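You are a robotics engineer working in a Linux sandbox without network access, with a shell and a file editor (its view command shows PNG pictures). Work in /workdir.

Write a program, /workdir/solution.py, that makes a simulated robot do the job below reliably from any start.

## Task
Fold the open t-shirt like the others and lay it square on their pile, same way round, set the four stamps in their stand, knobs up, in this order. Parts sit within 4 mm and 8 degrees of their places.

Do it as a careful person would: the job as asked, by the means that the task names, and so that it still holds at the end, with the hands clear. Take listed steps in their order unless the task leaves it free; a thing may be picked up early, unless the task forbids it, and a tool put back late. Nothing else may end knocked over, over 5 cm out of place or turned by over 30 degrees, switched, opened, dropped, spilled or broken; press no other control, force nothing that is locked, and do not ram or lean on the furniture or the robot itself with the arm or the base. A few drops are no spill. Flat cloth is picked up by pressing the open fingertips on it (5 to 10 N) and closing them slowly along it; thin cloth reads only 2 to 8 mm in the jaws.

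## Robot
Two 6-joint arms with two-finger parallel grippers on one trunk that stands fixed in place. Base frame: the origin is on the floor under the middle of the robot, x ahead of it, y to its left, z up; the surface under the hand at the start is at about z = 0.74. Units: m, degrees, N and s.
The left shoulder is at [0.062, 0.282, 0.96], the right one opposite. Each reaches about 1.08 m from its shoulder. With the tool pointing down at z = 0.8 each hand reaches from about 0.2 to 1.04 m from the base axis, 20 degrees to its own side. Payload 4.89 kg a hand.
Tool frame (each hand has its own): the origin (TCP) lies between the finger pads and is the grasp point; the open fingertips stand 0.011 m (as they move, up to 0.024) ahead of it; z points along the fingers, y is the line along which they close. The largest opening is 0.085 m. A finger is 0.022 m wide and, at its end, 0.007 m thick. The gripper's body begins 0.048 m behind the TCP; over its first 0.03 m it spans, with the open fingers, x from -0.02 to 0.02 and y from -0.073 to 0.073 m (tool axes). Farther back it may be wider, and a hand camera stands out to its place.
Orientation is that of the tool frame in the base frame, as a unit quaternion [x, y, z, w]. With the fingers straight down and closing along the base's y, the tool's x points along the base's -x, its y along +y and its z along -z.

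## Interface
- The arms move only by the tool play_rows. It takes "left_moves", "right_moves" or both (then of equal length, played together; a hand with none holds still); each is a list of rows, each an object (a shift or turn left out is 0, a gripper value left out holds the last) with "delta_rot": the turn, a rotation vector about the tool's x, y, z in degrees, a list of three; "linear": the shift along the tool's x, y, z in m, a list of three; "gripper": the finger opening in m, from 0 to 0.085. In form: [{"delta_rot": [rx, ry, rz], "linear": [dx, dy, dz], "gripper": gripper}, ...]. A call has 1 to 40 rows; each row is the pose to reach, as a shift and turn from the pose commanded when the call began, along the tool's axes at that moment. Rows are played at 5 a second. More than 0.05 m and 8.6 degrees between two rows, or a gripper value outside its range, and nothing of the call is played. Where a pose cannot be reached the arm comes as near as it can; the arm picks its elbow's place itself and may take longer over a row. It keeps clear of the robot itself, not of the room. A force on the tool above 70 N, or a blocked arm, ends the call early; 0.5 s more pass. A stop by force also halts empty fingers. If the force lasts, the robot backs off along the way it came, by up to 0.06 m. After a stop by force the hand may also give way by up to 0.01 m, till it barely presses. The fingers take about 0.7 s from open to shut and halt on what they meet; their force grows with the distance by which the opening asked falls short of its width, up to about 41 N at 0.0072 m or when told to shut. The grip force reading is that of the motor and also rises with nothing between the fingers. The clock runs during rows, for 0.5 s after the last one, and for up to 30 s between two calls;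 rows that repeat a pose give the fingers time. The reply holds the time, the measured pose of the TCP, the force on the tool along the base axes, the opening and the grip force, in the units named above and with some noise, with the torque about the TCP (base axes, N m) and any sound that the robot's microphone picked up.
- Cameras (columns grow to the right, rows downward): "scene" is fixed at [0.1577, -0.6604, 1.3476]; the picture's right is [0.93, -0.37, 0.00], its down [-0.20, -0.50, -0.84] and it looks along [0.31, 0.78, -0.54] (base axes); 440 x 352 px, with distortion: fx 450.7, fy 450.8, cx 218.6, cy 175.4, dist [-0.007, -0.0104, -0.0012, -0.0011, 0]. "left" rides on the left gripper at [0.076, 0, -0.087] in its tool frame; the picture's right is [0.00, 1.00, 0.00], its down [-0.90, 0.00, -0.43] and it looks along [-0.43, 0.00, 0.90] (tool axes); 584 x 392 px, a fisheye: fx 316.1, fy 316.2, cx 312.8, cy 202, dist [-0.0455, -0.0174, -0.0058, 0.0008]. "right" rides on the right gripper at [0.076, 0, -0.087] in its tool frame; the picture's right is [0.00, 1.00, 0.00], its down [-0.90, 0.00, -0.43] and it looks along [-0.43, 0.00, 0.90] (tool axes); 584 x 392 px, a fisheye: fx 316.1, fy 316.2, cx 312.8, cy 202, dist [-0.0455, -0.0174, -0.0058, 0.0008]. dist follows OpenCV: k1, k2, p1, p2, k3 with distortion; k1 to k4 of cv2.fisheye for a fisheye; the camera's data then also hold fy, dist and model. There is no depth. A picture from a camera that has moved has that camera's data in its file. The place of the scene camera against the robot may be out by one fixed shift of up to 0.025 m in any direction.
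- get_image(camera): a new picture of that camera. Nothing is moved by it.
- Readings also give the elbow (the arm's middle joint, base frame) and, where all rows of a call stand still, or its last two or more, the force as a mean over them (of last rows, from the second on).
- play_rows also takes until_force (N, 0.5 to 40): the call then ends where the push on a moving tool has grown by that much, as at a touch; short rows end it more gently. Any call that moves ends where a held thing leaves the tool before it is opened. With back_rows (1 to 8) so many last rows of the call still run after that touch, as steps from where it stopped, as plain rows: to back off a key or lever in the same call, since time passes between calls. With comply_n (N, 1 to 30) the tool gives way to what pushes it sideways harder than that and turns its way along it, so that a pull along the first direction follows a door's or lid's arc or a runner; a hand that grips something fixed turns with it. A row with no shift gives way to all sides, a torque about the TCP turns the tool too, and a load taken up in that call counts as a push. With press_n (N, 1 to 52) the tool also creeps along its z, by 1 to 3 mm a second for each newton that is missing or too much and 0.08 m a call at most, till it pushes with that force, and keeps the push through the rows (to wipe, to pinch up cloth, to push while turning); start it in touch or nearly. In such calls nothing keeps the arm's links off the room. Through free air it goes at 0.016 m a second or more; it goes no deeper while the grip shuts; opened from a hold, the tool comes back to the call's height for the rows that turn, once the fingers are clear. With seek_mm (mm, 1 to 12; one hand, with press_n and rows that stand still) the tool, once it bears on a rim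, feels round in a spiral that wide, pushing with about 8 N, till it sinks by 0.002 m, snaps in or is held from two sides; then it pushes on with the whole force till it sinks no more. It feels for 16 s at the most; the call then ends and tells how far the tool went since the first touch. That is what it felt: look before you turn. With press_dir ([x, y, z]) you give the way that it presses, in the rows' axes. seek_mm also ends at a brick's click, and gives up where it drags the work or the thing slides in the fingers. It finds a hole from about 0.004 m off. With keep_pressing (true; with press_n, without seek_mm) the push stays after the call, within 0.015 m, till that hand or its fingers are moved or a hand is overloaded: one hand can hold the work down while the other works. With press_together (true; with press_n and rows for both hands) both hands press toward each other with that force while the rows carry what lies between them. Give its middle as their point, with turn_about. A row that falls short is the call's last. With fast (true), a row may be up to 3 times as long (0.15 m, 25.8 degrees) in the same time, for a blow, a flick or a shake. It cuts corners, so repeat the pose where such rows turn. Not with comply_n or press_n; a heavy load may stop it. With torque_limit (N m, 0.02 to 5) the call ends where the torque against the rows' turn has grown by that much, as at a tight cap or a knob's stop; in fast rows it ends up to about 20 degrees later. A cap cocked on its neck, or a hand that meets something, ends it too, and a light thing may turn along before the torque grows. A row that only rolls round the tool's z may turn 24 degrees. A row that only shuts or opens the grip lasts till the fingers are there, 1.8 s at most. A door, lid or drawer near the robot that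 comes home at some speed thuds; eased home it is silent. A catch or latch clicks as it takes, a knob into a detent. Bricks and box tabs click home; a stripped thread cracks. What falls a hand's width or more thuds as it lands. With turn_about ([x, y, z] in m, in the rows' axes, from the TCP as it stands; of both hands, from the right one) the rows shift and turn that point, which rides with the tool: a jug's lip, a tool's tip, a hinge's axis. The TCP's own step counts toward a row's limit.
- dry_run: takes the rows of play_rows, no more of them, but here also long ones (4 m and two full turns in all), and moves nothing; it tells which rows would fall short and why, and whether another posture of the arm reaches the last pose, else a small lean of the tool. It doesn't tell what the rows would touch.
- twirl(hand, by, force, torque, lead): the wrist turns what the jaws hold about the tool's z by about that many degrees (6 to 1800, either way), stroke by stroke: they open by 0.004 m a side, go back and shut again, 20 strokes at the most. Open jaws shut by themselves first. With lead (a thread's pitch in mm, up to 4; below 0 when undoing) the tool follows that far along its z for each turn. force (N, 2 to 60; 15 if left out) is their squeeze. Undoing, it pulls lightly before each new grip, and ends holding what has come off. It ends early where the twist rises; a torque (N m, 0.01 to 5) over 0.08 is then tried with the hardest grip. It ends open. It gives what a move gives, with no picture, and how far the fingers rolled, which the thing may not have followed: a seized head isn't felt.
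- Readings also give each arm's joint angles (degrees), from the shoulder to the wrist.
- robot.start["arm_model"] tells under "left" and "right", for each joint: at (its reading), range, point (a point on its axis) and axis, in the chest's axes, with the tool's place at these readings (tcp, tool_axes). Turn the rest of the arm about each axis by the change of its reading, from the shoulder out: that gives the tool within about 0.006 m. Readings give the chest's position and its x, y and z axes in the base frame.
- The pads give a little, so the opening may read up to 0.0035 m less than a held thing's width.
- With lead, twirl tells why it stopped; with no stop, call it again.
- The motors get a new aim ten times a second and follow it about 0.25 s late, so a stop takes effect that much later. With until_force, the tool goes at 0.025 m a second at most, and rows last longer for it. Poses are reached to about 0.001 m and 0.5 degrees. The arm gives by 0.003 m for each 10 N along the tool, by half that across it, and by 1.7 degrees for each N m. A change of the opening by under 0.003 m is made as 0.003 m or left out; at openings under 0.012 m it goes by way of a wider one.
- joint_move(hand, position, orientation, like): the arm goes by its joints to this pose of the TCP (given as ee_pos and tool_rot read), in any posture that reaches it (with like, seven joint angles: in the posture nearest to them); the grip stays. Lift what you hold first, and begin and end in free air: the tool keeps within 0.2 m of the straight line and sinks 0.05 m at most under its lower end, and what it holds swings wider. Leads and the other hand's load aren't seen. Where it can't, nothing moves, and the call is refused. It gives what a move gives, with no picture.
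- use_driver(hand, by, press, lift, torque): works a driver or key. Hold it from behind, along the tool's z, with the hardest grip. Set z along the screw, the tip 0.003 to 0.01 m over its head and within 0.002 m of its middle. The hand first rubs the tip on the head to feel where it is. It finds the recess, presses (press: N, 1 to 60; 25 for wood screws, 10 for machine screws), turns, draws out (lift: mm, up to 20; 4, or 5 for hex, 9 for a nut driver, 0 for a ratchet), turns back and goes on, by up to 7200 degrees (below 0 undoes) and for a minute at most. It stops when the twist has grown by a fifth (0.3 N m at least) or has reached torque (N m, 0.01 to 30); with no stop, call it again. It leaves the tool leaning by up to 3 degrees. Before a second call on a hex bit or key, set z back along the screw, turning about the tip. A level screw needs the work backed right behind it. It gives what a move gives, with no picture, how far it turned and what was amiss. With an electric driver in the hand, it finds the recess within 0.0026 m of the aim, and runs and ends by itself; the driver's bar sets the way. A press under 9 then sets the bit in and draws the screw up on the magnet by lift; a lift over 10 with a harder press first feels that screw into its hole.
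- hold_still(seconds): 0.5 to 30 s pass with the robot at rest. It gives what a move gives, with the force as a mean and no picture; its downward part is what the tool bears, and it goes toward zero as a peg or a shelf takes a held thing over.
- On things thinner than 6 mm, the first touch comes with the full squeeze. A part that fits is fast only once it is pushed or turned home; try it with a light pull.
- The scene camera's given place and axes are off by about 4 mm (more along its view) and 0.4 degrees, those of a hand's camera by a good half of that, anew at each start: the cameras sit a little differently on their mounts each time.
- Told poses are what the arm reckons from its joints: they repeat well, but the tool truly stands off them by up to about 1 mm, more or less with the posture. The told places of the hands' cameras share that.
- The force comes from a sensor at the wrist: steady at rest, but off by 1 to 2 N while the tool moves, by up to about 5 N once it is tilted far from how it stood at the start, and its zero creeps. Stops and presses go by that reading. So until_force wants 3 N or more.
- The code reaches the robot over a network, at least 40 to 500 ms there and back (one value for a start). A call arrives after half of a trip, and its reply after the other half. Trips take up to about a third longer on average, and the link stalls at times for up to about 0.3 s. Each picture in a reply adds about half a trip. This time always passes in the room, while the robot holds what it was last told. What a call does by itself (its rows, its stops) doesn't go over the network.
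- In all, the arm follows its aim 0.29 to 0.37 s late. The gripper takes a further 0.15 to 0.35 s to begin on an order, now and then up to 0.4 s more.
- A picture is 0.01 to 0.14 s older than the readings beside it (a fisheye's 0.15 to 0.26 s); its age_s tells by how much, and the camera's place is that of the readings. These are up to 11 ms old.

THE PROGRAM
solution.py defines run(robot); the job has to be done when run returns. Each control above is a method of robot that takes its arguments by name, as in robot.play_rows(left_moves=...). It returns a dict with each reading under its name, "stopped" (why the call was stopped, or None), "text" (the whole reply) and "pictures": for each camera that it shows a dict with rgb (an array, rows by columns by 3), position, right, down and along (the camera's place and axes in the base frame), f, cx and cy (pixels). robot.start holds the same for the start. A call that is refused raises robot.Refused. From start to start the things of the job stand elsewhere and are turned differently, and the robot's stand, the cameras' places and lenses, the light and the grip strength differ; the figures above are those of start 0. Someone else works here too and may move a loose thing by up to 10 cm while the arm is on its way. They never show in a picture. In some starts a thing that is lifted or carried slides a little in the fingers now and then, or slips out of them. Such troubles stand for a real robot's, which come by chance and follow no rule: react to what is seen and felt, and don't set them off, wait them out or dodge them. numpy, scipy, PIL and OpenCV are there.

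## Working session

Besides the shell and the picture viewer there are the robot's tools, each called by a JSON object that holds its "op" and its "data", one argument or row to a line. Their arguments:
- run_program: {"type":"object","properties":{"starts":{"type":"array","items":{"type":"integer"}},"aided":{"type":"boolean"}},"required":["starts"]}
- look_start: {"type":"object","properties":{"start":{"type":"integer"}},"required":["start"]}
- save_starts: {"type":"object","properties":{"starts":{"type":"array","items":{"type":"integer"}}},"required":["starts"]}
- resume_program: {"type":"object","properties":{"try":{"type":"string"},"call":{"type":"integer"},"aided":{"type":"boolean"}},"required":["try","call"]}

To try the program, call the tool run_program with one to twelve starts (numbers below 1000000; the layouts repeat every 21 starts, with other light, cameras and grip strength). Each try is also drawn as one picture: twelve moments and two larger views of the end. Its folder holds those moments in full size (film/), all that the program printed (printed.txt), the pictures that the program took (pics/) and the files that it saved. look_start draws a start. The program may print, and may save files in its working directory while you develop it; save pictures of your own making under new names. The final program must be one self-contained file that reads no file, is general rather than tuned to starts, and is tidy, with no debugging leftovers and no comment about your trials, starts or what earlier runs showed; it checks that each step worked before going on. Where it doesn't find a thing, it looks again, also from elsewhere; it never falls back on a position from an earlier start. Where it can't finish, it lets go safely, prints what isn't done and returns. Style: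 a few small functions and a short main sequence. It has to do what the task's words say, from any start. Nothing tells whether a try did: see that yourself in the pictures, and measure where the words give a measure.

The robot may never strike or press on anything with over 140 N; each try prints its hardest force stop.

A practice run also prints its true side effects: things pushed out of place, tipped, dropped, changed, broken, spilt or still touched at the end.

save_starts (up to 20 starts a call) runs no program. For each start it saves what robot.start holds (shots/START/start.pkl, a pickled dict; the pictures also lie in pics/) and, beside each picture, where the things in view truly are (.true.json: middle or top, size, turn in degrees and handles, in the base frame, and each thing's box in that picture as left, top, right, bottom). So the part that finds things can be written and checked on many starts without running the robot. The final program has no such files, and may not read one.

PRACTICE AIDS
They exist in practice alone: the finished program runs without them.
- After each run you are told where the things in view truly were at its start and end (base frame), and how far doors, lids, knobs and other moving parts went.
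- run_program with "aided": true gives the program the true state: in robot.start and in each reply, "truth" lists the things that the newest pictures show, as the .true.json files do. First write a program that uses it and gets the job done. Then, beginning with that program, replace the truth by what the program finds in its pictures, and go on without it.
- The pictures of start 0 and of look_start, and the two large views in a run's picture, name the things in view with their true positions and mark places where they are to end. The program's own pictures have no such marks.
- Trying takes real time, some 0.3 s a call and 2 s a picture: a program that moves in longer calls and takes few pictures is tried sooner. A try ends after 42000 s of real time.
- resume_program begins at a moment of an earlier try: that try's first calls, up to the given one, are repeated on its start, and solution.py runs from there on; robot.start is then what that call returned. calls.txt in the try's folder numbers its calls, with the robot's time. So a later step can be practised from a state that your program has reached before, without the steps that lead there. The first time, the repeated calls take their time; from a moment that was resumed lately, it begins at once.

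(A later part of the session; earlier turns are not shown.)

View /workdir/out/m.png

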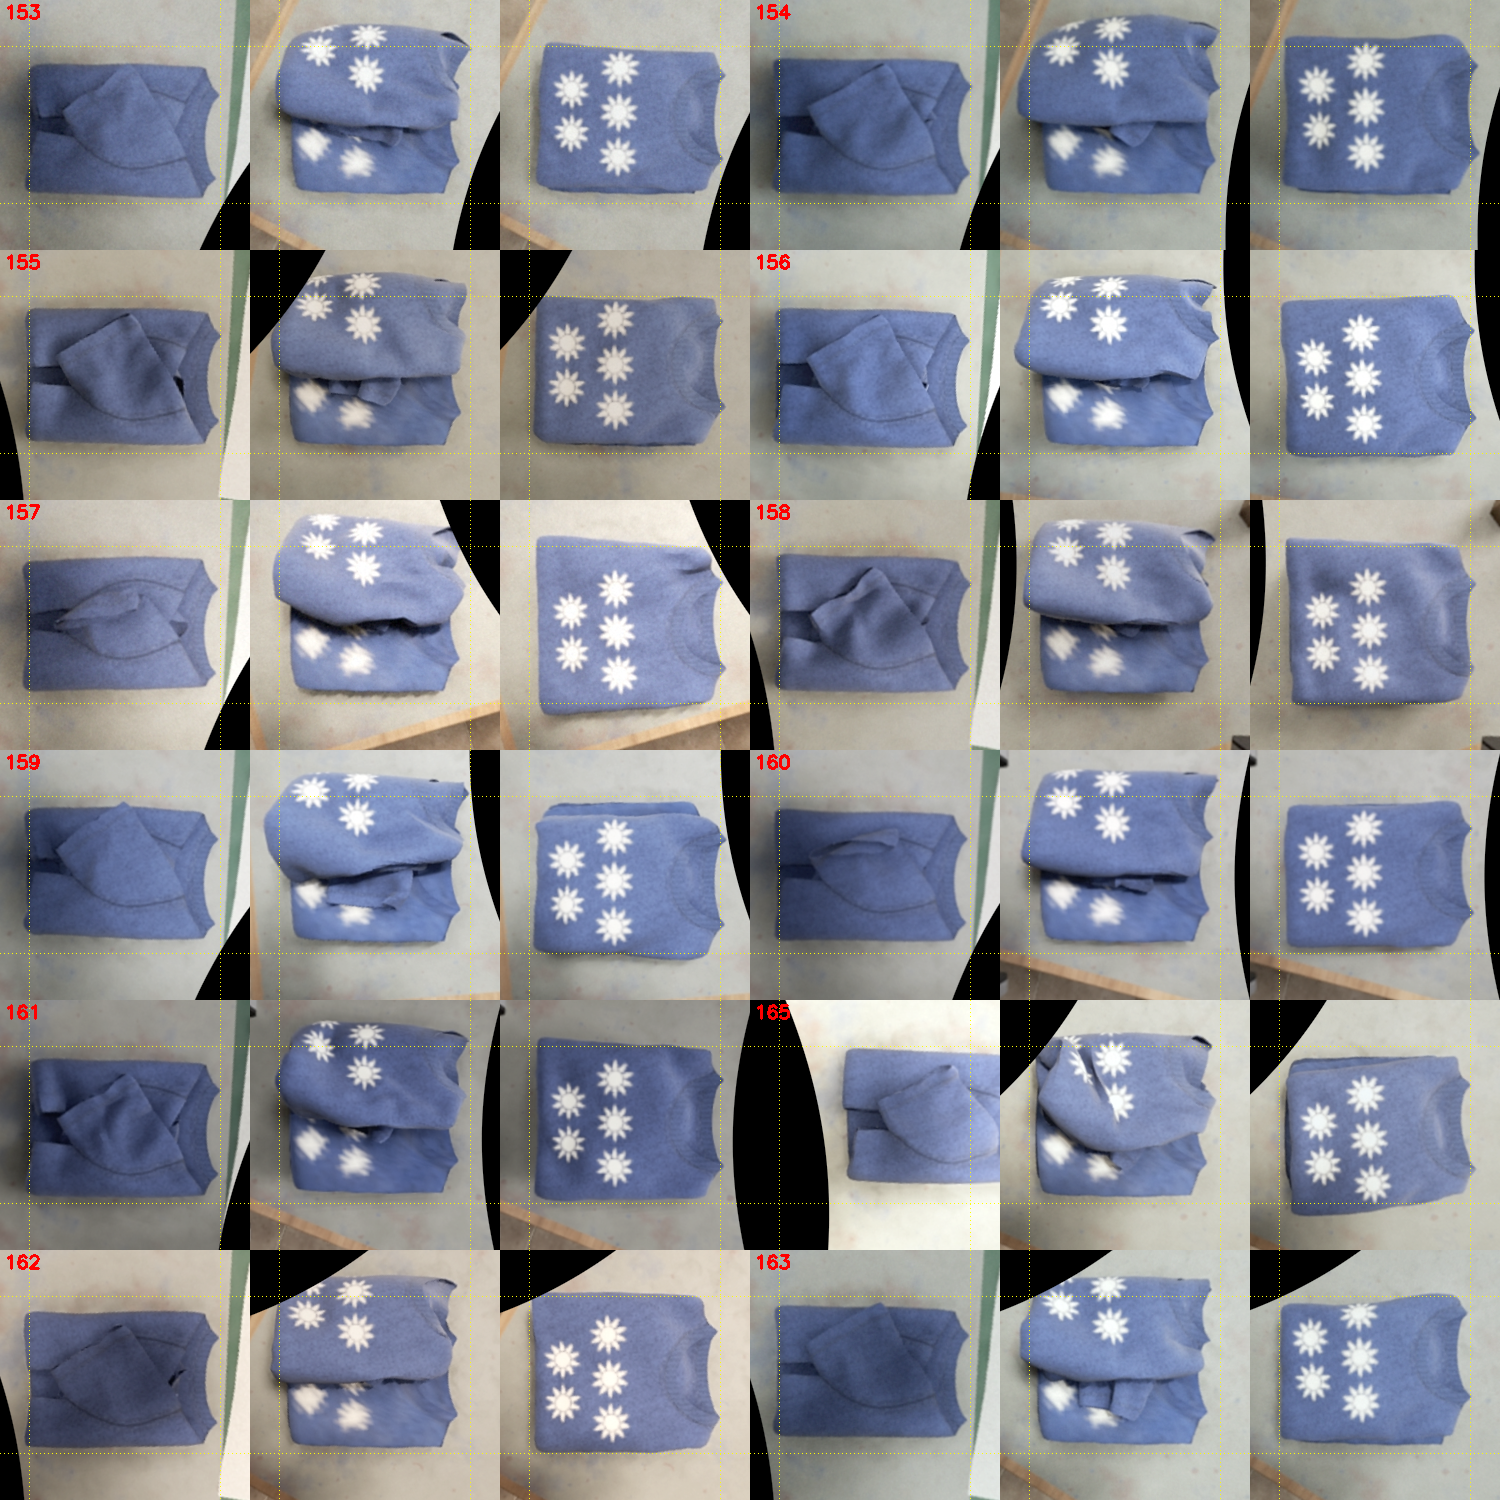

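```bash
cd /workdir; cat -n dev/final.py | sed -n 1,400p
```

```text
     1	"""Folds a t-shirt on to its pile, then sets four stamps in their stand. Metres, degrees and newtons."""
     2	from collections import namedtuple
     3	
     4	import cv2
     5	import numpy as np
     6	from scipy.ndimage import binary_fill_holes, gaussian_filter1d
     7	from scipy.optimize import least_squares
     8	from scipy.spatial.transform import Rotation, Slerp
     9	
    10	TABLE = 0.74
    11	OPEN = 0.085
    12	EASY_REACH = 0.55
    13	TRIES = 5
    14	UP = np.array([0.0, 0.0, 1.0])
    15	UPRIGHT = np.zeros(2)
    16	ALONG, ACROSS = 0, 1
    17	CAMERA = np.array([0.076, 0, -0.087])
    18	SEARCH_SPOTS = [np.array([x, y]) for x in (0.45, 0.75) for y in (-0.6, -0.2, 0.2, 0.6)]
    19	
    20	# The outline of half a t-shirt: along it from the hem to the neck, and out from its middle line.
    21	HALF_SHIRT = np.array([(-0.22, 0), (-0.22, 0.166), (0.04, 0.169), (0.025, 0.206), (0.117, 0.259),
    22	                       (0.186, 0.142), (0.228, 0.056), (0.215, 0.001)])
    23	HALF_PILE = np.array([0.107, 0.088])
    24	STAMP_RADIUS = 0.0233
    25	KNOB_TOP = TABLE + 0.046
    26	STAND_TOP = TABLE + 0.018
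    27	HOLE_FLOOR = TABLE + 0.006
    28	PITCH = 0.056
    29	HOLES = np.array([(PITCH * (i - 1.5), 0) for i in range(4)])
    30	
    31	Pose = namedtuple('Pose', 'pos rot grip', defaults=[None])
    32	Thing = namedtuple('Thing', 'name shape radius turn look z score')
    33	
    34	
    35	class Trouble(Exception):
    36	    """A step cannot be finished."""
    37	
    38	
    39	# ---------------------------------------------------------------- geometry
    40	
    41	def unit(degrees):
    42	    return np.array([np.cos(np.radians(degrees)), np.sin(np.radians(degrees))])
    43	
    44	
    45	def azimuth(vector):
    46	    return np.degrees(np.arctan2(vector[1], vector[0]))
    47	
    48	
    49	def wrap(degrees):
    50	    return (degrees + 180) % 360 - 180
    51	
    52	
    53	def spin(degrees):
    54	    return Rotation.from_euler('z', degrees, degrees=True)
    55	
    56	
    57	def orient(yaw, lean=UPRIGHT):
    58	    """Fingers down, turned by yaw, their tips swung by the level vector lean."""
    59	    swing = Rotation.from_rotvec([lean[1], -lean[0], 0], degrees=True)
    60	    return swing * Rotation.from_euler('yz', [180, yaw], degrees=True)
    61	
    62	
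    63	def yaw_of(pose):
    64	    x, y, _, _ = pose.rot.as_quat()
    65	    return wrap(2 * azimuth([y, -x]))
    66	
    67	
    68	def tips_at(xy, height, rot):
    69	    """The pose that has the lowest edge of the nearly shut fingertips this high over the table."""
    70	    x, y, z = rot.as_matrix().T
    71	    edge = 0.011 * abs(x[2]) + 0.008 * abs(y[2])
    72	    return Pose(np.r_[xy, TABLE + height + edge] - 0.023 * z, rot)
    73	
    74	
    75	def apart(a, b):
    76	    return np.linalg.norm(a.pos - b.pos), np.degrees((a.rot.inv() * b.rot).magnitude())
    77	
    78	
    79	def between(a, b, share):
    80	    turn = Slerp([0, 1], Rotation.concatenate([a.rot, b.rot]))
    81	    return Pose(a.pos + (b.pos - a.pos) * share, turn(share), b.grip)
    82	
    83	
    84	def shifted(pose, shift, grip=None):
    85	    return Pose(pose.pos + shift, pose.rot, pose.grip if grip is None else grip)
    86	
    87	
    88	class Frame:
    89	    """Level axes on the table: u along the heading, v to its left."""
    90	
    91	    def __init__(self, origin, heading):
    92	        self.origin, self.heading = np.asarray(origin, float), heading
    93	        self.axes = np.array([unit(heading), unit(heading + 90)])
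    94	
    95	    def at(self, uv):
    96	        return self.origin + np.asarray(uv) @ self.axes
    97	
    98	    def local(self, xy):
    99	        return (np.asarray(xy) - self.origin) @ self.axes.T
   100	
   101	
   102	# ---------------------------------------------------------------- moving
   103	
   104	class Hand:
   105	    """One arm, moved through poses given in the base frame."""
   106	
   107	    def __init__(self, robot, side):
   108	        self.robot, self.side = robot, side
   109	        self.base = np.array(robot.start['arm_model'][side]['point'][0][:2])
   110	        self.read(robot.start)
   111	        self.aim = self.pose
   112	
   113	    def read(self, reply):
   114	        self.pose = Pose(np.array(reply[self.side + '_ee_pos']), Rotation.from_quat(reply[self.side + '_tool_rot']))
   115	        self.gap, self.load = reply[self.side + '_finger_gap'], reply[self.side + '_ft_force'][2]
   116	
   117	    def rows(self, poses):
   118	        back, turn, rows = self.aim.rot.inv(), np.zeros(3), []
   119	        for pose in poses:
   120	            direct = (back * pose.rot).as_rotvec(degrees=True)
   121	            long_way = direct * (1 - 360 / (np.linalg.norm(direct) + 1e-9))
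   122	            turn = min(direct, long_way, key=lambda vector: np.linalg.norm(vector - turn))
   123	            rows.append({'linear': back.apply(pose.pos - self.aim.pos).tolist(), 'delta_rot': turn.tolist(),
   124	                         **({} if pose.grip is None else {'gripper': float(pose.grip)})})
   125	        return {self.side + '_moves': rows}
   126	
   127	    def play(self, poses, **options):
   128	        """One call; tells whether it got to its last pose."""
   129	        try:
   130	            reply = self.robot.play_rows(**self.rows(poses), **options)
   131	        except self.robot.Refused:
   132	            reply = {**self.robot.hold_still(seconds=0.5), 'stopped': 'refused'}
   133	        self.read(reply)
   134	        miss, twist = apart(self.pose, poses[-1])
   135	        arrived = not reply['stopped'] and miss <= 0.008 and twist <= 4
   136	        self.aim = Pose(*poses[-1][:2]) if arrived and 'press_n' not in options else self.pose
   137	        return arrived
   138	
   139	    def move(self, ways, step=0.045, **options):
   140	        """Passes through the poses; tells whether it got to the last."""
   141	        poses = []
   142	        for a, b in zip([self.aim] + ways, ways):
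   143	            distance, turn = apart(a, b)
   144	            count = int(max(distance / step, turn / 8.4)) + 1
   145	            poses += [between(a, b, (i + 1) / count) for i in range(count)]
   146	        return all(self.play(poses[first:first + 40], **options) for first in range(0, len(poses), 40))
   147	
   148	    def go(self, ways, **options):
   149	        if not self.move(ways, **options):
   150	            raise Trouble(f'the {self.side} hand was stopped on its way')
   151	
   152	    def eased(self, pose, by):
   153	        """The pose, moved toward where the arm reaches with ease (away from there, if by is below 0)."""
   154	        out = pose.pos[:2] - self.base
   155	        excess = np.linalg.norm(out) - EASY_REACH
   156	        return shifted(pose, np.r_[-unit(azimuth(out)) * np.sign(excess) * min(by, abs(excess)), 0])
   157	
   158	    def route(self, pose, clear=0.1):
   159	        """A way to the pose from above, turning so that the wrist stays off its stop."""
   160	        rises = [max(0, TABLE + clear - p.pos[2]) for p in (self.aim, pose)]
   161	        start, end = (self.eased(shifted(p, rise * UP), rise / 4) for p, rise in zip((self.aim, pose), rises))
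   162	        ahead = azimuth((start.pos + end.pos)[:2] / 2 - self.base)
   163	        half_turn = spin((wrap(yaw_of(end) - ahead) - wrap(yaw_of(start) - ahead)) / 2)
   164	        middle = between(start._replace(rot=half_turn * start.rot), end._replace(rot=half_turn.inv() * end.rot), 0.5)
   165	        distance, twist = apart(start, end)
   166	        return [start._replace(grip=None), self.eased(middle, min(0.1, distance / 4 + twist / 1500)), end, pose]
   167	
   168	    def reaches(self, pose, spare=0.012):
   169	        """Whether the arm gets to the pose with a little to spare."""
   170	        return 'short' not in self.robot.dry_run(**self.rows(self.route(pose) + [self.eased(pose, -spare)]))['text']
   171	
   172	    def travel(self, pose, clear=0.1):
   173	        self.go(self.route(pose, clear))
   174	
   175	    def park(self):
   176	        pose = Pose(np.r_[self.base * (1, 1.3) + (0.38, 0), TABLE + 0.3], orient(0))
   177	        if apart(self.aim, pose)[0] > 0.02:
   178	            self.travel(pose)
   179	
   180	    def settle(self):
   181	        """Lets the arm come to rest; later moves are reckoned from where it then stands."""
   182	        self.move([self.aim])
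   183	        self.aim = self.pose
   184	
   185	    def picture(self):
   186	        self.settle()
   187	        return balanced(self.robot.get_image(camera=self.side)['pictures'][self.side])
   188	
   189	
   190	def take(hands, xy):
   191	    """The hand that stands nearer to the place; the other one makes room."""
   192	    nearest, *others = sorted(hands, key=lambda hand: np.linalg.norm(hand.base - xy))
   193	    park_all(others)
   194	    return nearest
   195	
   196	
   197	def park_all(hands):
   198	    for hand in hands:
   199	        hand.park()
   200	
   201	
   202	def in_reach(hand, xy, height, yaw, lean=UPRIGHT, axis=None, spare=0.012):
   203	    """Fingertips at xy, leaning no more than is needed beyond lean (along axis alone, if given) to get there."""
   204	    out = unit(azimuth(xy - hand.base)) * np.sign(np.linalg.norm(xy - hand.base) - EASY_REACH)
   205	    swing = out if axis is None else axis * np.sign(axis @ out)
   206	    for extra in range(0, 70, 5):
   207	        for share in (1, 0.5) if axis is None and extra > 10 else (1,):
   208	            tilt = lean * share + extra * swing
   209	            pose = tips_at(xy, height, orient(yaw, tilt))
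   210	            if np.linalg.norm(tilt) < 62 and hand.reaches(pose, spare):
   211	                return pose
   212	    raise Trouble(f'{xy.round(2)} is out of reach')
   213	
   214	
   215	def closing_yaw(hand, xy, heading):
   216	    """Of the two yaws that close the fingers along the heading, the one that twists the wrist less."""
   217	    return min((heading + 90, heading - 90), key=lambda yaw: abs(wrap(yaw - azimuth(xy - hand.base))))
   218	
   219	
   220	def let_go(hand):
   221	    hand.move([shifted(hand.aim, 0, 0.055)])
   222	    hand.move([shifted(hand.aim, 0.05 * UP)])
   223	
   224	
   225	# ---------------------------------------------------------------- seeing
   226	
   227	def balanced(picture):
   228	    """Adds the picture's log colours, taken against those of the grey table top."""
   229	    logs = np.log(cv2.GaussianBlur(picture['rgb'].astype(np.float32), (0, 0), 0.8) + 6)
   230	    red, green, blue = logs.transpose(2, 0, 1)
   231	    grey = (abs(red - green) < 0.15) & (abs(blue - green + 0.07) < 0.2) & (green > 4.6) & (green < 5.5)
   232	    return {**picture, 'logs': logs - (np.median(logs[grey], axis=0) if grey.any() else 5.2)}
   233	
   234	
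   235	def colours(picture, points, z):
   236	    """Log red, green and blue at these points of a level plane; nan where the camera can't see."""
   237	    rays = np.dstack([points, np.full(points.shape[:2], z)]) - picture['position']
   238	    x, y, depth = (rays @ picture[axis] for axis in ('right', 'down', 'along'))
   239	    off = np.hypot(x, y) + 1e-9
   240	    angle = np.arctan2(off, depth)
   241	    on_hand = len(picture['dist']) == 4
   242	    scale = angle * np.polyval([*picture['dist'][::-1], 1], angle ** 2) / off if on_hand else np.tan(angle) / off
   243	    columns, rows = picture['cx'] + picture['f'] * x * scale, picture['cy'] + picture['fy'] * y * scale
   244	    logs = cv2.remap(picture['logs'], columns.astype(np.float32), rows.astype(np.float32), cv2.INTER_LINEAR,
   245	                     borderValue=(np.nan,) * 3)
   246	    behind_fingers = on_hand & (y > 0.13 * depth) & (abs(x) > 0.29 * depth)
   247	    logs[(angle > 0.95) | behind_fingers] = np.nan
   248	    return logs.transpose(2, 0, 1)
   249	
   250	
   251	def ramp(value, low, high):
   252	    """Runs from -1 at low to 1 at high; 0 for what is unseen."""
   253	    return np.nan_to_num(np.clip(2 * (value - low) / (high - low) - 1, -1, 1))
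   254	
   255	
   256	def blue_dye(red, green, blue):
   257	    return ramp(np.minimum(blue - np.maximum(red, green), blue + 1.8), 0.18, 0.3)
   258	
   259	
   260	def cloth(*logs):
   261	    dye = blue_dye(*logs)
   262	    return np.where(binary_fill_holes(dye > 0.5), 1, dye)
   263	
   264	
   265	def pale_wood(red, green, blue):
   266	    around = cv2.blur(np.nan_to_num(red).clip(-0.5, 0.5), (len(red) // 12,) * 2)
   267	    return np.where((blue < -1.6) & (red < -1.5), 1, ramp(red - around, -0.04, 0.08))
   268	
   269	
   270	def brown(red, green, blue):
   271	    return ramp(red - green - 0.05 * green.clip(-1, 0), 0.03, 0.2)
   272	
   273	
   274	def dark(red, green, blue):
   275	    return -np.nan_to_num(red)
   276	
   277	
   278	def in_shirt(u, v):
   279	    inside = np.zeros(u.shape, bool)
   280	    for (u0, v0), (u1, v1) in zip(HALF_SHIRT, HALF_SHIRT[1:]):
   281	        inside ^= ((v0 <= abs(v)) != (v1 <= abs(v))) & (u < u0 + (u1 - u0) * (abs(v) - v0) / (v1 - v0))
   282	    return inside
   283	
   284	
   285	def in_pile(u, v):
   286	    return (abs(u) < HALF_PILE[0]) & (abs(v) < HALF_PILE[1])
   287	
   288	
   289	def in_stand(u, v):
   290	    return (abs(u) < 0.116) & (abs(v) < 0.032) & (np.hypot(u % PITCH - PITCH / 2, v) > STAMP_RADIUS)
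   291	
   292	
   293	def in_disc(u, v):
   294	    return np.hypot(u, v) < STAMP_RADIUS
   295	
   296	
   297	SHIRT = Thing('the open t-shirt', in_shirt, 0.31, 360, cloth, TABLE + 0.004, 0.65)
   298	PILE = Thing('the pile', in_pile, 0.17, 180, cloth, TABLE + 0.035, 0.65)
   299	STAND = Thing('the stamp stand', in_stand, 0.14, 180, pale_wood, STAND_TOP, 0.55)
   300	STAMP = Thing('a loose stamp', in_disc, 0.04, 1, brown, TABLE + 0.015, 0.65)
   301	HOLE = Thing('a hole', in_disc, 0.04, 1, dark, STAND_TOP, 0.05)
   302	
   303	
   304	def grid(half, cell):
   305	    steps = np.arange(-round(half / cell), round(half / cell) + 1) * cell
   306	    return np.dstack(np.meshgrid(steps, steps, indexing='ij'))
   307	
   308	
   309	def match(picture, thing, around, spread, headings, cell, allowed=None):
   310	    """Score and frame of the best place for the thing: its look is inside its shape and not round it."""
   311	    field, patch = around + grid(thing.radius + spread, cell), grid(thing.radius, cell)
   312	    seen = thing.look(*colours(picture, field, thing.z)).astype(np.float32)
   313	    places = field[:1 - len(patch), :1 - len(patch)] - patch[0, 0]
   314	    best = -np.inf, Frame(around, 0)
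   315	    for heading in headings:
   316	        mask = thing.shape(*Frame((0, 0), heading).local(patch).transpose(2, 0, 1)).astype(np.float32)
   317	        band = cv2.dilate(mask, np.ones((2 * round(0.012 / cell) + 1,) * 2, np.uint8)) - mask
   318	        scores = cv2.matchTemplate(seen, (mask / mask.sum() - band / band.sum()) / 2, cv2.TM_CCORR)
   319	        if allowed:
   320	            scores[~allowed(places)] = -1
   321	        if scores.max() > best[0]:
   322	            best = scores.max(), Frame(places.reshape(-1, 2)[scores.argmax()], heading)
   323	    return best
   324	
   325	
   326	def find(picture, thing, around, spread, allowed=None):
   327	    _, rough = match(picture, thing, around, spread, range(0, thing.turn, 6), 0.004, allowed)
   328	    return match(picture, thing, rough.origin, 0.006, rough.heading + np.arange(-4, 4.1, 0.5), 0.0015)
   329	
   330	
   331	def rim_centre(picture, thing, around):
   332	    """Middle of a stamp or a hole from the edge round it; None where no such circle is near."""
   333	    score, frame = match(picture, thing, around, 0.02, [0], 0.001)
   334	    centre = frame.origin
   335	    ways, radii = unit(np.arange(0, 360, 5)).T, STAMP_RADIUS + np.linspace(-0.006, 0.006, 61)
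   336	    for _ in range(3):
   337	        light = np.exp(colours(picture, centre + ways[:, None] * radii[:, None], thing.z)).sum(axis=0)
   338	        rim = radii[gaussian_filter1d(np.nan_to_num(light), 2, order=1).argmax(axis=1)]
   339	        fit = least_squares(lambda p: ways @ p[:2] + p[2] - rim, [0, 0, np.median(rim)], loss='cauchy', f_scale=3e-4)
   340	        centre = centre + fit.x[:2]
   341	    middle, edge = np.median(colours(picture, centre + ways * np.array([[[0.005]], [[0.02]]]), thing.z)[0], axis=1)
   342	    is_round = np.mean(abs(fit.fun) < 7e-4) > 0.45 and abs(fit.x[2] - STAMP_RADIUS) < 0.0018
   343	    if is_round and score > 0.75 * thing.score and middle > edge - 0.6:
   344	        return centre
   345	
   346	
   347	def look(hand, xy, height=0.38):
   348	    """A picture from above the place, or from as near there as the arm gets."""
   349	    yaw = azimuth(xy - hand.base)
   350	    for back in np.arange(0, 0.45, 0.04):
   351	        rot = orient(yaw, unit(yaw) * (np.degrees(np.arctan2(back, height)) - 10))
   352	        pose = Pose(np.r_[xy - back * unit(yaw), TABLE + height] - rot.apply(CAMERA), rot, OPEN)
   353	        if hand.reaches(pose):
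   354	            hand.travel(pose)
   355	            return hand.picture()
   356	    raise Trouble(f'the {hand.side} hand gets no view of {xy.round(2)}')
   357	
   358	
   359	def glimpse(robot, thing):
   360	    """Where the robot's first pictures suggest that the thing is."""
   361	    found = [find(balanced(picture), thing, np.array([0.65, 0]), 0.6) for picture in robot.start['pictures'].values()]
   362	    return max(found, key=lambda scored: scored[0])[1].origin
   363	
   364	
   365	def sightings(hands, thing, guesses, allowed=None):
   366	    """Places where the thing seems to be, looking from above the guesses and then from elsewhere."""
   367	    for spot in [*guesses] + sorted(SEARCH_SPOTS, key=lambda spot: np.linalg.norm(spot - guesses[0])):
   368	        if min(np.linalg.norm(spot - hand.base) for hand in hands) < 1:
   369	            score, frame = find(look(take(hands, spot), spot), thing, spot, 0.3, allowed)
   370	            if score > 0.65 * thing.score:
   371	                yield frame, score > thing.score and np.linalg.norm(frame.origin - spot) < 0.06
   372	
   373	
   374	def locate(hands, thing, guesses, allowed=None):
   375	    """The thing's frame, as seen from right above it."""
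   376	    for frame, sure in sightings(hands, thing, guesses, allowed):
   377	        if not sure:
   378	            score, frame = find(look(take(hands, frame.origin), frame.origin), thing, frame.origin, 0.12, allowed)
   379	            sure = score > thing.score
   380	        if sure:
   381	            return frame
   382	    raise Trouble(f'{thing.name} was not found')
   383	
   384	
   385	def outline(hand, frame, spot, z):
   386	    """Looks at the garment from above a spot of the frame, and gives its points in that frame."""
   387	    field = grid(0.32, 0.002)
   388	    for height in (0.38, 0.46):
   389	        seen = cloth(*colours(look(hand, frame.at(spot), height), frame.at(field), z))
   390	        _, parts = cv2.connectedComponents((seen > 0).astype(np.uint8))
   391	        votes = np.bincount(parts[np.all(abs(field) < (0.22, 0.08), axis=2)], minlength=2)[1:]
   392	        if votes.max() > 2000:
   393	            return field[parts == 1 + votes.argmax()]
   394	    raise Trouble('the t-shirt is no longer where it lay')
   395	
   396	
   397	def span(points, axis, middle, half_width):
   398	    """The least and greatest reach of the points along the axis, in a band that runs along it."""
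   399	    band = points[abs(points[:, 1 - axis] - middle) < half_width, axis]
   400	    if not band.size:
```

```bash
cd /workdir; cat -n dev/final.py | sed -n 400,800p
```

```text
   400	    if not band.size:
   401	        raise Trouble('the t-shirt is out of shape')
   402	    return np.array([band.min(), band.max()])
   403	
   404	
   405	# ---------------------------------------------------------------- folding the t-shirt
   406	
   407	CROSS_FOLD = -0.027
   408	# The hem's way to the collar: share of the distance, height, and lean of the fingers.
   409	HEM_ARCH = [(0.06, 0.04, 15), (0.22, 0.09, 40), (0.45, 0.125, 55), (0.7, 0.125, 60), (0.9, 0.08, 60), (1, 0.04, 55)]
   410	
   411	
   412	def pinch(hand, xy, facing, opening=0.03):
   413	    """Presses the open fingertips on the cloth and shuts them the way they face; tells if both layers came."""
   414	    yaw = closing_yaw(hand, xy, facing)
   415	    pose = in_reach(hand, xy, 0.005, yaw, UPRIGHT, unit(yaw), 0.004)._replace(grip=opening)
   416	    hand.travel(shifted(pose, 0.02 * UP))
   417	    hand.go([pose])
   418	    creep = np.r_[-0.003 * unit(facing), 0]
   419	    shutting = [shifted(pose, creep * share, opening * (1 - share)) for share in (0.17, 0.34, 0.51, 0.68, 1, 1, 1, 1)]
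   420	    hand.move([pose] * 4 + shutting, press_n=7, press_dir=pose.rot.inv().apply(-UP).tolist())
   421	    if 0.0026 < hand.gap < 0.015:
   422	        return True
   423	    hand.move([shifted(hand.aim, 0.004 * UP, opening)] * 2)
   424	    return False
   425	
   426	
   427	def release(hand, opening, way=None):
   428	    """Opens the upper finger more than the lower one and draws both out of the cloth, backward or the given way."""
   429	    _, y, z = hand.aim.rot.as_matrix().T
   430	    opened = shifted(hand.aim, 0.5 * opening * y * y[2], opening)
   431	    retreat = -0.035 * z if way is None else np.r_[way, max(0.004, 0.07 * (-z[2] - 0.5))]
   432	    hand.move([opened] * 3 + [shifted(opened, retreat)], step=0.02)
   433	
   434	
   435	def fold_in_half(hand, shirt):
   436	    """Brings the hem over to the collar."""
   437	    back = shirt.heading + 180
   438	    for _ in range(TRIES):
   439	        hem, _ = span(outline(hand, shirt, (-0.1, 0), TABLE + 0.004), ALONG, 0, 0.02)
   440	        if hem > CROSS_FOLD - 0.025:
   441	            return
   442	        held = hem + 0.022
   443	        if pinch(hand, shirt.at((held, 0)), back):
   444	            yaw, stride = yaw_of(hand.aim), 2 * (CROSS_FOLD - held)
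   445	            hand.move([in_reach(hand, shirt.at((held + stride * share, 0)), height, yaw, lean * unit(back))
   446	                       for share, height, lean in HEM_ARCH], step=0.03)
   447	            release(hand, 0.03)
   448	    raise Trouble('the hem did not fold over')
   449	
   450	
   451	def turn_over(hand, xy, lean, height):
   452	    """Carries the pinched cloth in an arch to xy, the fingertips trailing, and lets go."""
   453	    start = hand.aim
   454	    end = in_reach(hand, xy, height, yaw_of(start), lean)
   455	    shares = np.linspace(0, 1, 13)[1:]
   456	    eased = 0.35 * (1 - np.cos(np.pi * shares)) + 0.3 * shares
   457	    hand.move([shifted(between(start, end, e), 0.075 * np.sin(np.pi * s) * UP) for s, e in zip(shares, eased)])
   458	    release(hand, 0.03)
   459	
   460	
   461	def fold_side(hand, shirt, side, overlap, height):
   462	    """Turns one side in by its sleeve, which is let go this far past the middle line and this high."""
   463	    for _ in range(TRIES):
   464	        points = outline(hand, shirt, (0.09, 0.12 * side), TABLE + 0.008)
   465	        cuff = points[np.where(points[:, 0] > 0, points[:, 1] * side, 0).argmax()]
   466	        if cuff[1] * side < 0.13:
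   467	            return
   468	        if pinch(hand, shirt.at(cuff - (0.015, 0.032 * side)), shirt.heading - 60 * side):
   469	            turn_over(hand, shirt.at((0.095, -overlap * side)), 58 * unit(shirt.heading + 90 * side), height)
   470	    raise Trouble('a sleeve did not fold in')
   471	
   472	
   473	# ---------------------------------------------------------------- laying it on the pile
   474	
   475	# A grip on a folded edge: lean and opening of the fingers, and the lower fingertip's depth past the edge and
   476	# height over the ground: as it comes down, before the fingers shut, and once they are shut.
   477	Bite = namedtuple('Bite', 'lean opening down before shut')
   478	DEEP_BITE = Bite(58, 0.075, (-0.008, 0.001), (0.045, 0.001), (0.06, 0.016))
   479	THIN_BITE = Bite(25, 0.06, (-0.012, 0.006), (-0.008, 0.005), (0.01, 0.009))
   480	THICK_BITE = Bite(25, 0.065, (-0.012, 0.014), (-0.008, 0.013), (0.008, 0.015))
   481	HANG = 0.12
   482	LAID_WIDTH = 0.147
   483	DRAW_BACK = 0.06
   484	# The way down on to the pile: distance from its end and height, both in hanging lengths, and lean of the fingers.
   485	LAY_DOWN = [(-1.6, 1.1, 0), (-1.15, 1.1, 0), (-0.72, 0.88, 5), (-0.35, 0.62, 12), (-0.1, 0.3, 25), (0, 0.03, 50)]
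   486	# The way of a tug: share of the distance, lift, and lean of the fingers.
   487	TUG = [(0.1, 0.015, 42), (0.4, 0.02, 48), (0.8, 0.013, 54), (1, -0.003, 56)]
   488	PATS = [(u, v * way) for u, way in ((0.03, 1), (-0.026, -1), (-0.062, 1)) for v in (-0.072, -0.024, 0.024, 0.072)]
   489	
   490	
   491	def find_pile(hands, shirt, guesses):
   492	    return locate(hands, PILE, guesses, lambda places: np.linalg.norm(places - shirt.origin, axis=-1) > 0.3)
   493	
   494	
   495	def survey_pile(hand, rough):
   496	    """The pile's frame, heading from its printed end to its collar, and its height, which is found by touch."""
   497	    picture = look(hand, rough.origin)
   498	    over = in_reach(hand, rough.origin, 0.12, azimuth(rough.origin - hand.base))._replace(grip=0)
   499	    hand.travel(over)
   500	    hand.settle()
   501	    if hand.move([shifted(over, -0.115 * UP)], until_force=3):
   502	        raise Trouble('the pile was not felt')
   503	    height = hand.pose.pos[2] - 0.023 + 0.0008 * hand.load - TABLE
   504	
   505	    def dye_behind(heading):
   506	        spots = rough.origin - 0.05 * unit(heading) + grid(0.04, 0.002)
   507	        return blue_dye(*colours(picture, spots, TABLE + height)).mean()
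   508	
   509	    headings = min(rough.heading + np.arange(0, 360, 90), key=dye_behind) + np.arange(-8, 8.1, 0.5)
   510	    _, pile = match(picture, PILE._replace(z=TABLE + height - 0.007), rough.origin, 0.025, headings, 0.0015)
   511	    return pile, height
   512	
   513	
   514	def grip_edge(hand, edge, inward, ground, bite):
   515	    """Pushes one finger against a folded edge, along inward, while the other comes down on it; tells if it holds."""
   516	    yaw = closing_yaw(hand, edge, azimuth(inward))
   517	    rot = in_reach(hand, edge - 0.012 * inward, ground, yaw, bite.lean * inward, inward).rot
   518	    _, y, z = rot.as_matrix().T
   519	    y = y * np.sign(y[:2] @ inward)
   520	
   521	    def lower_tip_at(place, opening):
   522	        ahead = np.sqrt(0.057 ** 2 - (opening / 2 - 0.007) ** 2) - 0.033
   523	        tip = np.r_[edge + place[0] * inward, TABLE + ground + place[1] + 0.007 * abs(y[2])]
   524	        return Pose(tip - ahead * z + opening / 2 * y, rot, opening)
   525	
   526	    down = lower_tip_at(bite.down, bite.opening)
   527	    hand.travel(shifted(down, 0.03 * UP), clear=ground + 0.1)
   528	    hand.go([shifted(down, 0.01 * UP), down])
   529	    hand.move([lower_tip_at(bite.before, bite.opening)], step=0.01)
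   530	    shutting = np.linspace((*bite.before, bite.opening), (*bite.shut, 0), 9)[1:]
   531	    hand.move([lower_tip_at(stage[:2], stage[2]) for stage in [*shutting, shutting[-1], shutting[-1]]])
   532	    if holds(hand):
   533	        return True
   534	    release(hand, 0.04, -0.02 * inward)
   535	    return False
   536	
   537	
   538	def holds(hand):
   539	    return 0.002 < hand.gap < 0.028
   540	
   541	
   542	def edge_pose(hand, xy, height, yaw, lean, out):
   543	    """The held edge at xy, the fingertips trailing by lean, with room to draw them back along out."""
   544	    room = DRAW_BACK * out
   545	    return shifted(in_reach(hand, xy + room, height, yaw, -lean * out, out, 0.004), np.r_[-room, 0])
   546	
   547	
   548	def lift_packet(hand, shirt, side):
   549	    """Takes the folded shirt by one side, along with the sleeve that lies on top, and stands it up on the other."""
   550	    inward = unit(shirt.heading - 90 * side)
   551	    for _ in range(TRIES):
   552	        points = outline(hand, shirt, (0.1, 0), TABLE + 0.015)
   553	        middle = (span(points, ALONG, 0, 0.02)[0] + points[:, 0].max()) / 2 + 0.005
   554	        edge = shirt.at((middle, side * max(side * span(points, ACROSS, middle, 0.01))))
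   555	        if grip_edge(hand, edge, inward, 0, DEEP_BITE):
   556	            yaw, hinge = yaw_of(hand.aim), edge + (DEEP_BITE.shut[0] + HANG) * inward
   557	            arc = [in_reach(hand, hinge - HANG * unit(angle)[0] * inward, 0.015 + HANG * unit(angle)[1], yaw,
   558	                            DEEP_BITE.lean * (1 - angle / 90) * inward, inward) for angle in (20, 45, 70, 90)]
   559	            if hand.move(arc, step=0.03) and holds(hand):
   560	                return
   561	            release(hand, 0.04)
   562	    raise Trouble('the folded t-shirt could not be picked up')
   563	
   564	
   565	def lay_on_pile(hand, shirt, pile, height, side):
   566	    """Turns the packet over like a page on to the pile, well short of its far side."""
   567	    lift_packet(hand, shirt, -side)
   568	    yaw = yaw_of(hand.aim) + pile.heading - shirt.heading
   569	    out, end = unit(pile.heading + 90 * side), pile.at((0.01, -0.016 * side))
   570	    poses = [edge_pose(hand, end + along * HANG * out, height + 0.012 + up * HANG, yaw, lean, out)
   571	             for along, up, lean in LAY_DOWN]
   572	    if not (hand.move(poses[:2], step=0.03) and holds(hand)):
   573	        raise Trouble('the t-shirt did not get to the pile')
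   574	    hand.settle()
   575	    hand.move(poses[2:], step=0.03)
   576	    release(hand, 0.04, DRAW_BACK * out)
   577	
   578	
   579	def tug(hand, pile, height, side, bite, start, end):
   580	    """Takes the far edge at start, or farther in if it is not there, and draws it to end."""
   581	    out = unit(pile.heading + 90 * side)
   582	    start, end = pile.at(np.multiply([start, end], (1, side)))
   583	    for edge in (start - depth * out for depth in (0, 0.018, 0.036)):
   584	        if grip_edge(hand, edge, -out, height, bite):
   585	            tips, yaw = edge - bite.shut[0] * out, yaw_of(hand.aim)
   586	            hand.move([edge_pose(hand, tips + share * (end - edge), height + bite.shut[1] + lift, yaw, lean, out)
   587	                       for share, lift, lean in TUG], step=0.015)
   588	            release(hand, 0.04, DRAW_BACK * out)
   589	            return
   590	    raise Trouble('the t-shirt could not be drawn square')
   591	
   592	
   593	def draw_square(hand, pile, height, side):
   594	    """Draws the far edge on by both ends, the near one partly following, till both lie alike over the pile's."""
   595	    for widest in (LAID_WIDTH, np.inf, np.inf):
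   596	        near, far = sorted(side * span(outline(hand, pile, (0, 0), TABLE + height + 0.02), ACROSS, 0, 0.06))
   597	        far = min(far, near + widest)
   598	        pull = -(near + far) / 1.7
   599	        if near < -0.18:
   600	            raise Trouble('a sleeve hangs off the pile')
   601	        if pull < 0.01:
   602	            return
   603	        tug(hand, pile, height, side, THIN_BITE, (0.06, far - 0.008), (0.068, far - 0.008 + pull))
   604	        tug(hand, pile, height, side, THICK_BITE, (-0.05, far - 0.006 + 0.65 * pull), (-0.05, far - 0.002 + pull))
   605	
   606	
   607	def pat_flat(hand, pile, height):
   608	    """Presses the open fingertips on the shirt, spot by spot."""
   609	    yaw = closing_yaw(hand, pile.origin, pile.heading)
   610	    spots = [in_reach(hand, pile.at(uv), height + 0.055, yaw)._replace(grip=0.06) for uv in PATS]
   611	    hand.travel(spots[0], clear=height + 0.1)
   612	    for spot in spots:
   613	        hand.move([shifted(spot, -depth * UP) for depth in (0, 0.038, 0.053, 0.053)])
   614	        hand.move([spot])
   615	
   616	
   617	def check_square(hand, pile, height):
   618	    points = outline(hand, pile, (0, 0), TABLE + height + 0.012)
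   619	    if np.any(abs(points) > HALF_PILE + 0.025):
   620	        raise Trouble('the t-shirt sticks out over the pile')
   621	
   622	
   623	def fold_shirt(hands):
   624	    shirt = locate(hands, SHIRT, [glimpse(hands[0].robot, SHIRT)])
   625	    pile = find_pile(hands, shirt, shirt.at([(0, -0.4), (0, 0.4)]))
   626	    hand, side = take(hands, pile.origin), np.sign(shirt.local(pile.origin)[1])
   627	    shirt = locate([hand], SHIRT, [shirt.origin])
   628	    fold_in_half(hand, shirt)
   629	    fold_side(hand, shirt, -side, overlap=0.03, height=0.035)
   630	    fold_side(hand, shirt, side, overlap=0.053, height=0.04)
   631	    pile, height = survey_pile(hand, find_pile([hand], shirt, [pile.origin]))
   632	    lay_on_pile(hand, shirt, pile, height, side)
   633	    draw_square(hand, pile, height, side)
   634	    pat_flat(hand, pile, height)
   635	    check_square(hand, pile, height)
   636	
   637	
   638	# ---------------------------------------------------------------- the stamps
   639	
   640	NUDGES = [np.zeros(2)] + [0.0015 * ring * unit(angle) for ring in (1, 2) for angle in range(0, 360, 60 // ring)]
   641	
   642	
   643	def pinpoint(hand, thing, xy, bias, turns=(0, 50, -50, 90, -90, 120, -120, 150, -150)):
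   644	    """The middle of a stamp or hole (None if it is not there) and the yaw of this close look from right above."""
   645	    ahead = azimuth(xy - hand.base)
   646	    for turn in turns:
   647	        rot = orient(ahead + turn, unit(ahead) * max(0, abs(turn) - 90) * 0.45)
   648	        pose = Pose(np.r_[xy - rot.apply(CAMERA - (0.006, 0, 0))[:2], KNOB_TOP + 0.065], rot)
   649	        if hand.reaches(pose):
   650	            hand.travel(pose, clear=0.11)
   651	            centre = rim_centre(hand.picture(), thing, xy)
   652	            return (None if centre is None else centre - Frame((0, 0), ahead + turn).at(bias)), ahead + turn
   653	    return None, None
   654	
   655	
   656	def camera_bias(hand, stand):
   657	    """How far the camera's mounting puts close looks off: one hole, seen from two sides, has to agree."""
   658	    for hole in stand.at(HOLES[[1, 2, 0, 3]]):
   659	        looks = [pinpoint(hand, HOLE, hole, np.zeros(2), side * np.array([70, 90, 40, 120])) for side in (1, -1)]
   660	        (first, yaw1), (second, yaw2) = looks
   661	        if first is not None and second is not None:
   662	            return np.linalg.solve((Frame((0, 0), yaw1).axes - Frame((0, 0), yaw2).axes).T, first - second)
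   663	    raise Trouble('the holes of the stand were not made out')
   664	
   665	
   666	def holds_knob(hand):
   667	    return 0.02 < hand.gap < 0.032
   668	
   669	
   670	def pick_stamp(hand, centre):
   671	    """Takes the stamp by its knob; gives the hand's pose from the middle of the stamp's foot, or None."""
   672	    tips = in_reach(hand, centre, 0.023, azimuth(centre - hand.base))
   673	    pose = shifted(tips, tips.rot.apply([0, 0, 0.012]) * (1, 1, 0), 0.06)
   674	    hand.travel(shifted(pose, 0.03 * UP), clear=0.11)
   675	    hand.settle()
   676	    if hand.move([pose], until_force=8) and hand.move([shifted(pose, 0, 0)]) and holds_knob(hand):
   677	        offset, closing = hand.pose.pos - np.r_[centre, TABLE], unit(yaw_of(hand.pose) + 90)
   678	        return Pose(offset - np.r_[closing * (offset[:2] @ closing), 0], hand.pose.rot)
   679	    let_go(hand)
   680	
   681	
   682	def lower_stamp(hand, hold, xy, floor):
   683	    """Lowers the held stamp at xy till it bears; on a rim it lifts and tries close by. Tells if it got down."""
   684	    turn = spin(azimuth(xy - hand.base) - yaw_of(hold))
   685	    down = Pose(turn.apply(hold.pos) + np.r_[xy, floor], turn * hold.rot)
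   686	    hand.travel(shifted(down, 0.022 * UP), clear=0.11)
   687	    hand.settle()
   688	    for nudge in NUDGES:
   689	        hand.go([shifted(down, np.r_[nudge, 0.016])])
   690	        hand.move([shifted(down, np.r_[nudge, -0.003])], until_force=8)
   691	        depth = hand.pose.pos[2] - down.pos[2]
   692	        if depth < 0.004 or not holds_knob(hand):
   693	            break
   694	        hand.go([shifted(hand.aim, 0.005 * UP)])
   695	        hand.settle()
   696	    return depth < 0.004
   697	
   698	
   699	def move_stamp(hand, stamp, hole, bias):
   700	    """Brings the stamp to the hole, or back to where it stood if it does not go in."""
   701	    hold = pick_stamp(hand, stamp)
   702	    if hold is None:
   703	        return
   704	    try:
   705	        hole, _ = pinpoint(hand, HOLE, hole, bias)
   706	        seated = hole is not None and lower_stamp(hand, hold, hole, HOLE_FLOOR)
   707	    except Trouble:
   708	        seated = False
   709	    if not seated and holds_knob(hand):
   710	        lower_stamp(hand, hold, stamp, TABLE)
   711	    let_go(hand)
   712	
   713	
   714	def next_stamp(hand, stand, filled, bias):
   715	    """The middle of a stamp that is not in the stand yet."""
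   716	    taken = list(filled)
   717	
   718	    def loose(places):
   719	        apart_from_taken = np.all([np.linalg.norm(places - place, axis=-1) > 0.035 for place in taken], axis=0)
   720	        return apart_from_taken & (np.linalg.norm(places - stand.origin, axis=-1) < 0.45)
   721	
   722	    for frame, _ in sightings([hand], STAMP, [stand.origin], loose):
   723	        centre, _ = pinpoint(hand, STAMP, frame.origin, bias)
   724	        if centre is not None:
   725	            return centre
   726	        taken.append(frame.origin)
   727	    raise Trouble('a stamp was not found standing')
   728	
   729	
   730	def filled_holes(hand, stand):
   731	    picture = look(hand, stand.origin)
   732	    return np.array([brown(*colours(picture, hole + grid(0.016, 0.002), STAND_TOP + 0.01)).mean() > -0.3
   733	                     for hole in stand.at(HOLES)])
   734	
   735	
   736	def set_stamps(hands):
   737	    stand = locate(hands, STAND, [glimpse(hands[0].robot, STAND)])
   738	    hand = take(hands, stand.origin)
   739	    bias = camera_bias(hand, stand)
   740	    for _ in range(3 * len(HOLES)):
   741	        stand = locate([hand], STAND, [stand.origin])
   742	        holes, filled = stand.at(HOLES), filled_holes(hand, stand)
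   743	        if filled.all():
   744	            return
   745	        move_stamp(hand, next_stamp(hand, stand, holes[filled], bias), holes[~filled][0], bias)
   746	    raise Trouble('the stand is not full')
   747	
   748	
   749	# ---------------------------------------------------------------- the job
   750	
   751	def set_down(hand):
   752	    """Lowers whatever the hand still holds till it bears, and lets go of it."""
   753	    if holds(hand):
   754	        hand.move([shifted(hand.aim, (TABLE + 0.03 - hand.aim.pos[2]) * UP)], until_force=4)
   755	        let_go(hand)
   756	
   757	
   758	def run(robot):
   759	    hands = [Hand(robot, 'left'), Hand(robot, 'right')]
   760	    for job, step in (('folding the t-shirt on to its pile', fold_shirt),
   761	                      ('setting the stamps in their stand', set_stamps),
   762	                      ('moving the hands clear', park_all)):
   763	        try:
   764	            step(hands)
   765	        except (Trouble, robot.Refused) as trouble:
   766	            print(f'Not done: {job}; {trouble}.')
   767	            for hand in hands:
   768	                set_down(hand)
```

```bash
cd /workdir; ls; ls dev
```

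```text
dev
out
pics
runs
shots
solution.py
start0
cam.py
core.py
core_024.py
corners.py
dbg.py
e1.py
e2.py
e3.py
e4.py
final.py
final_031.py
final_032.py
fv.py
g1.py
hem.py
k1.py
kin.py
lib.py
mk.sh
mont.py
o1.py
o2.py
p1.py
p2.py
p3.py
p4.py
piles.json
piles.py
plan.py
s1.py
see.py
see_024.py
seq.py
sheet.py
sheet2.py
shirt.py
shirt_016.py
shirt_017.py
shirt_021.py
shirt_022.py
shirt_023.py
shirt_024.py
shirt_026.py
shirt_027.py
shirt_028.py
shirt_029.py
shirt_030.py
snaps.py
st2.py
st3.py
stages.py
stamps.py
sum.sh
t1.py
t2.py
t3.py
t4.py
t5.py
t6.py
t7.py
t8.py
t9.py
tail.py
tail_pics.py
tp.py
tr.py
tug.py
tv.py
v1.py
v2.py
v2_023.py
v2_024.py
v3.py
v4.py
v4_027.py
v5.py
v6.py
v7.py
```

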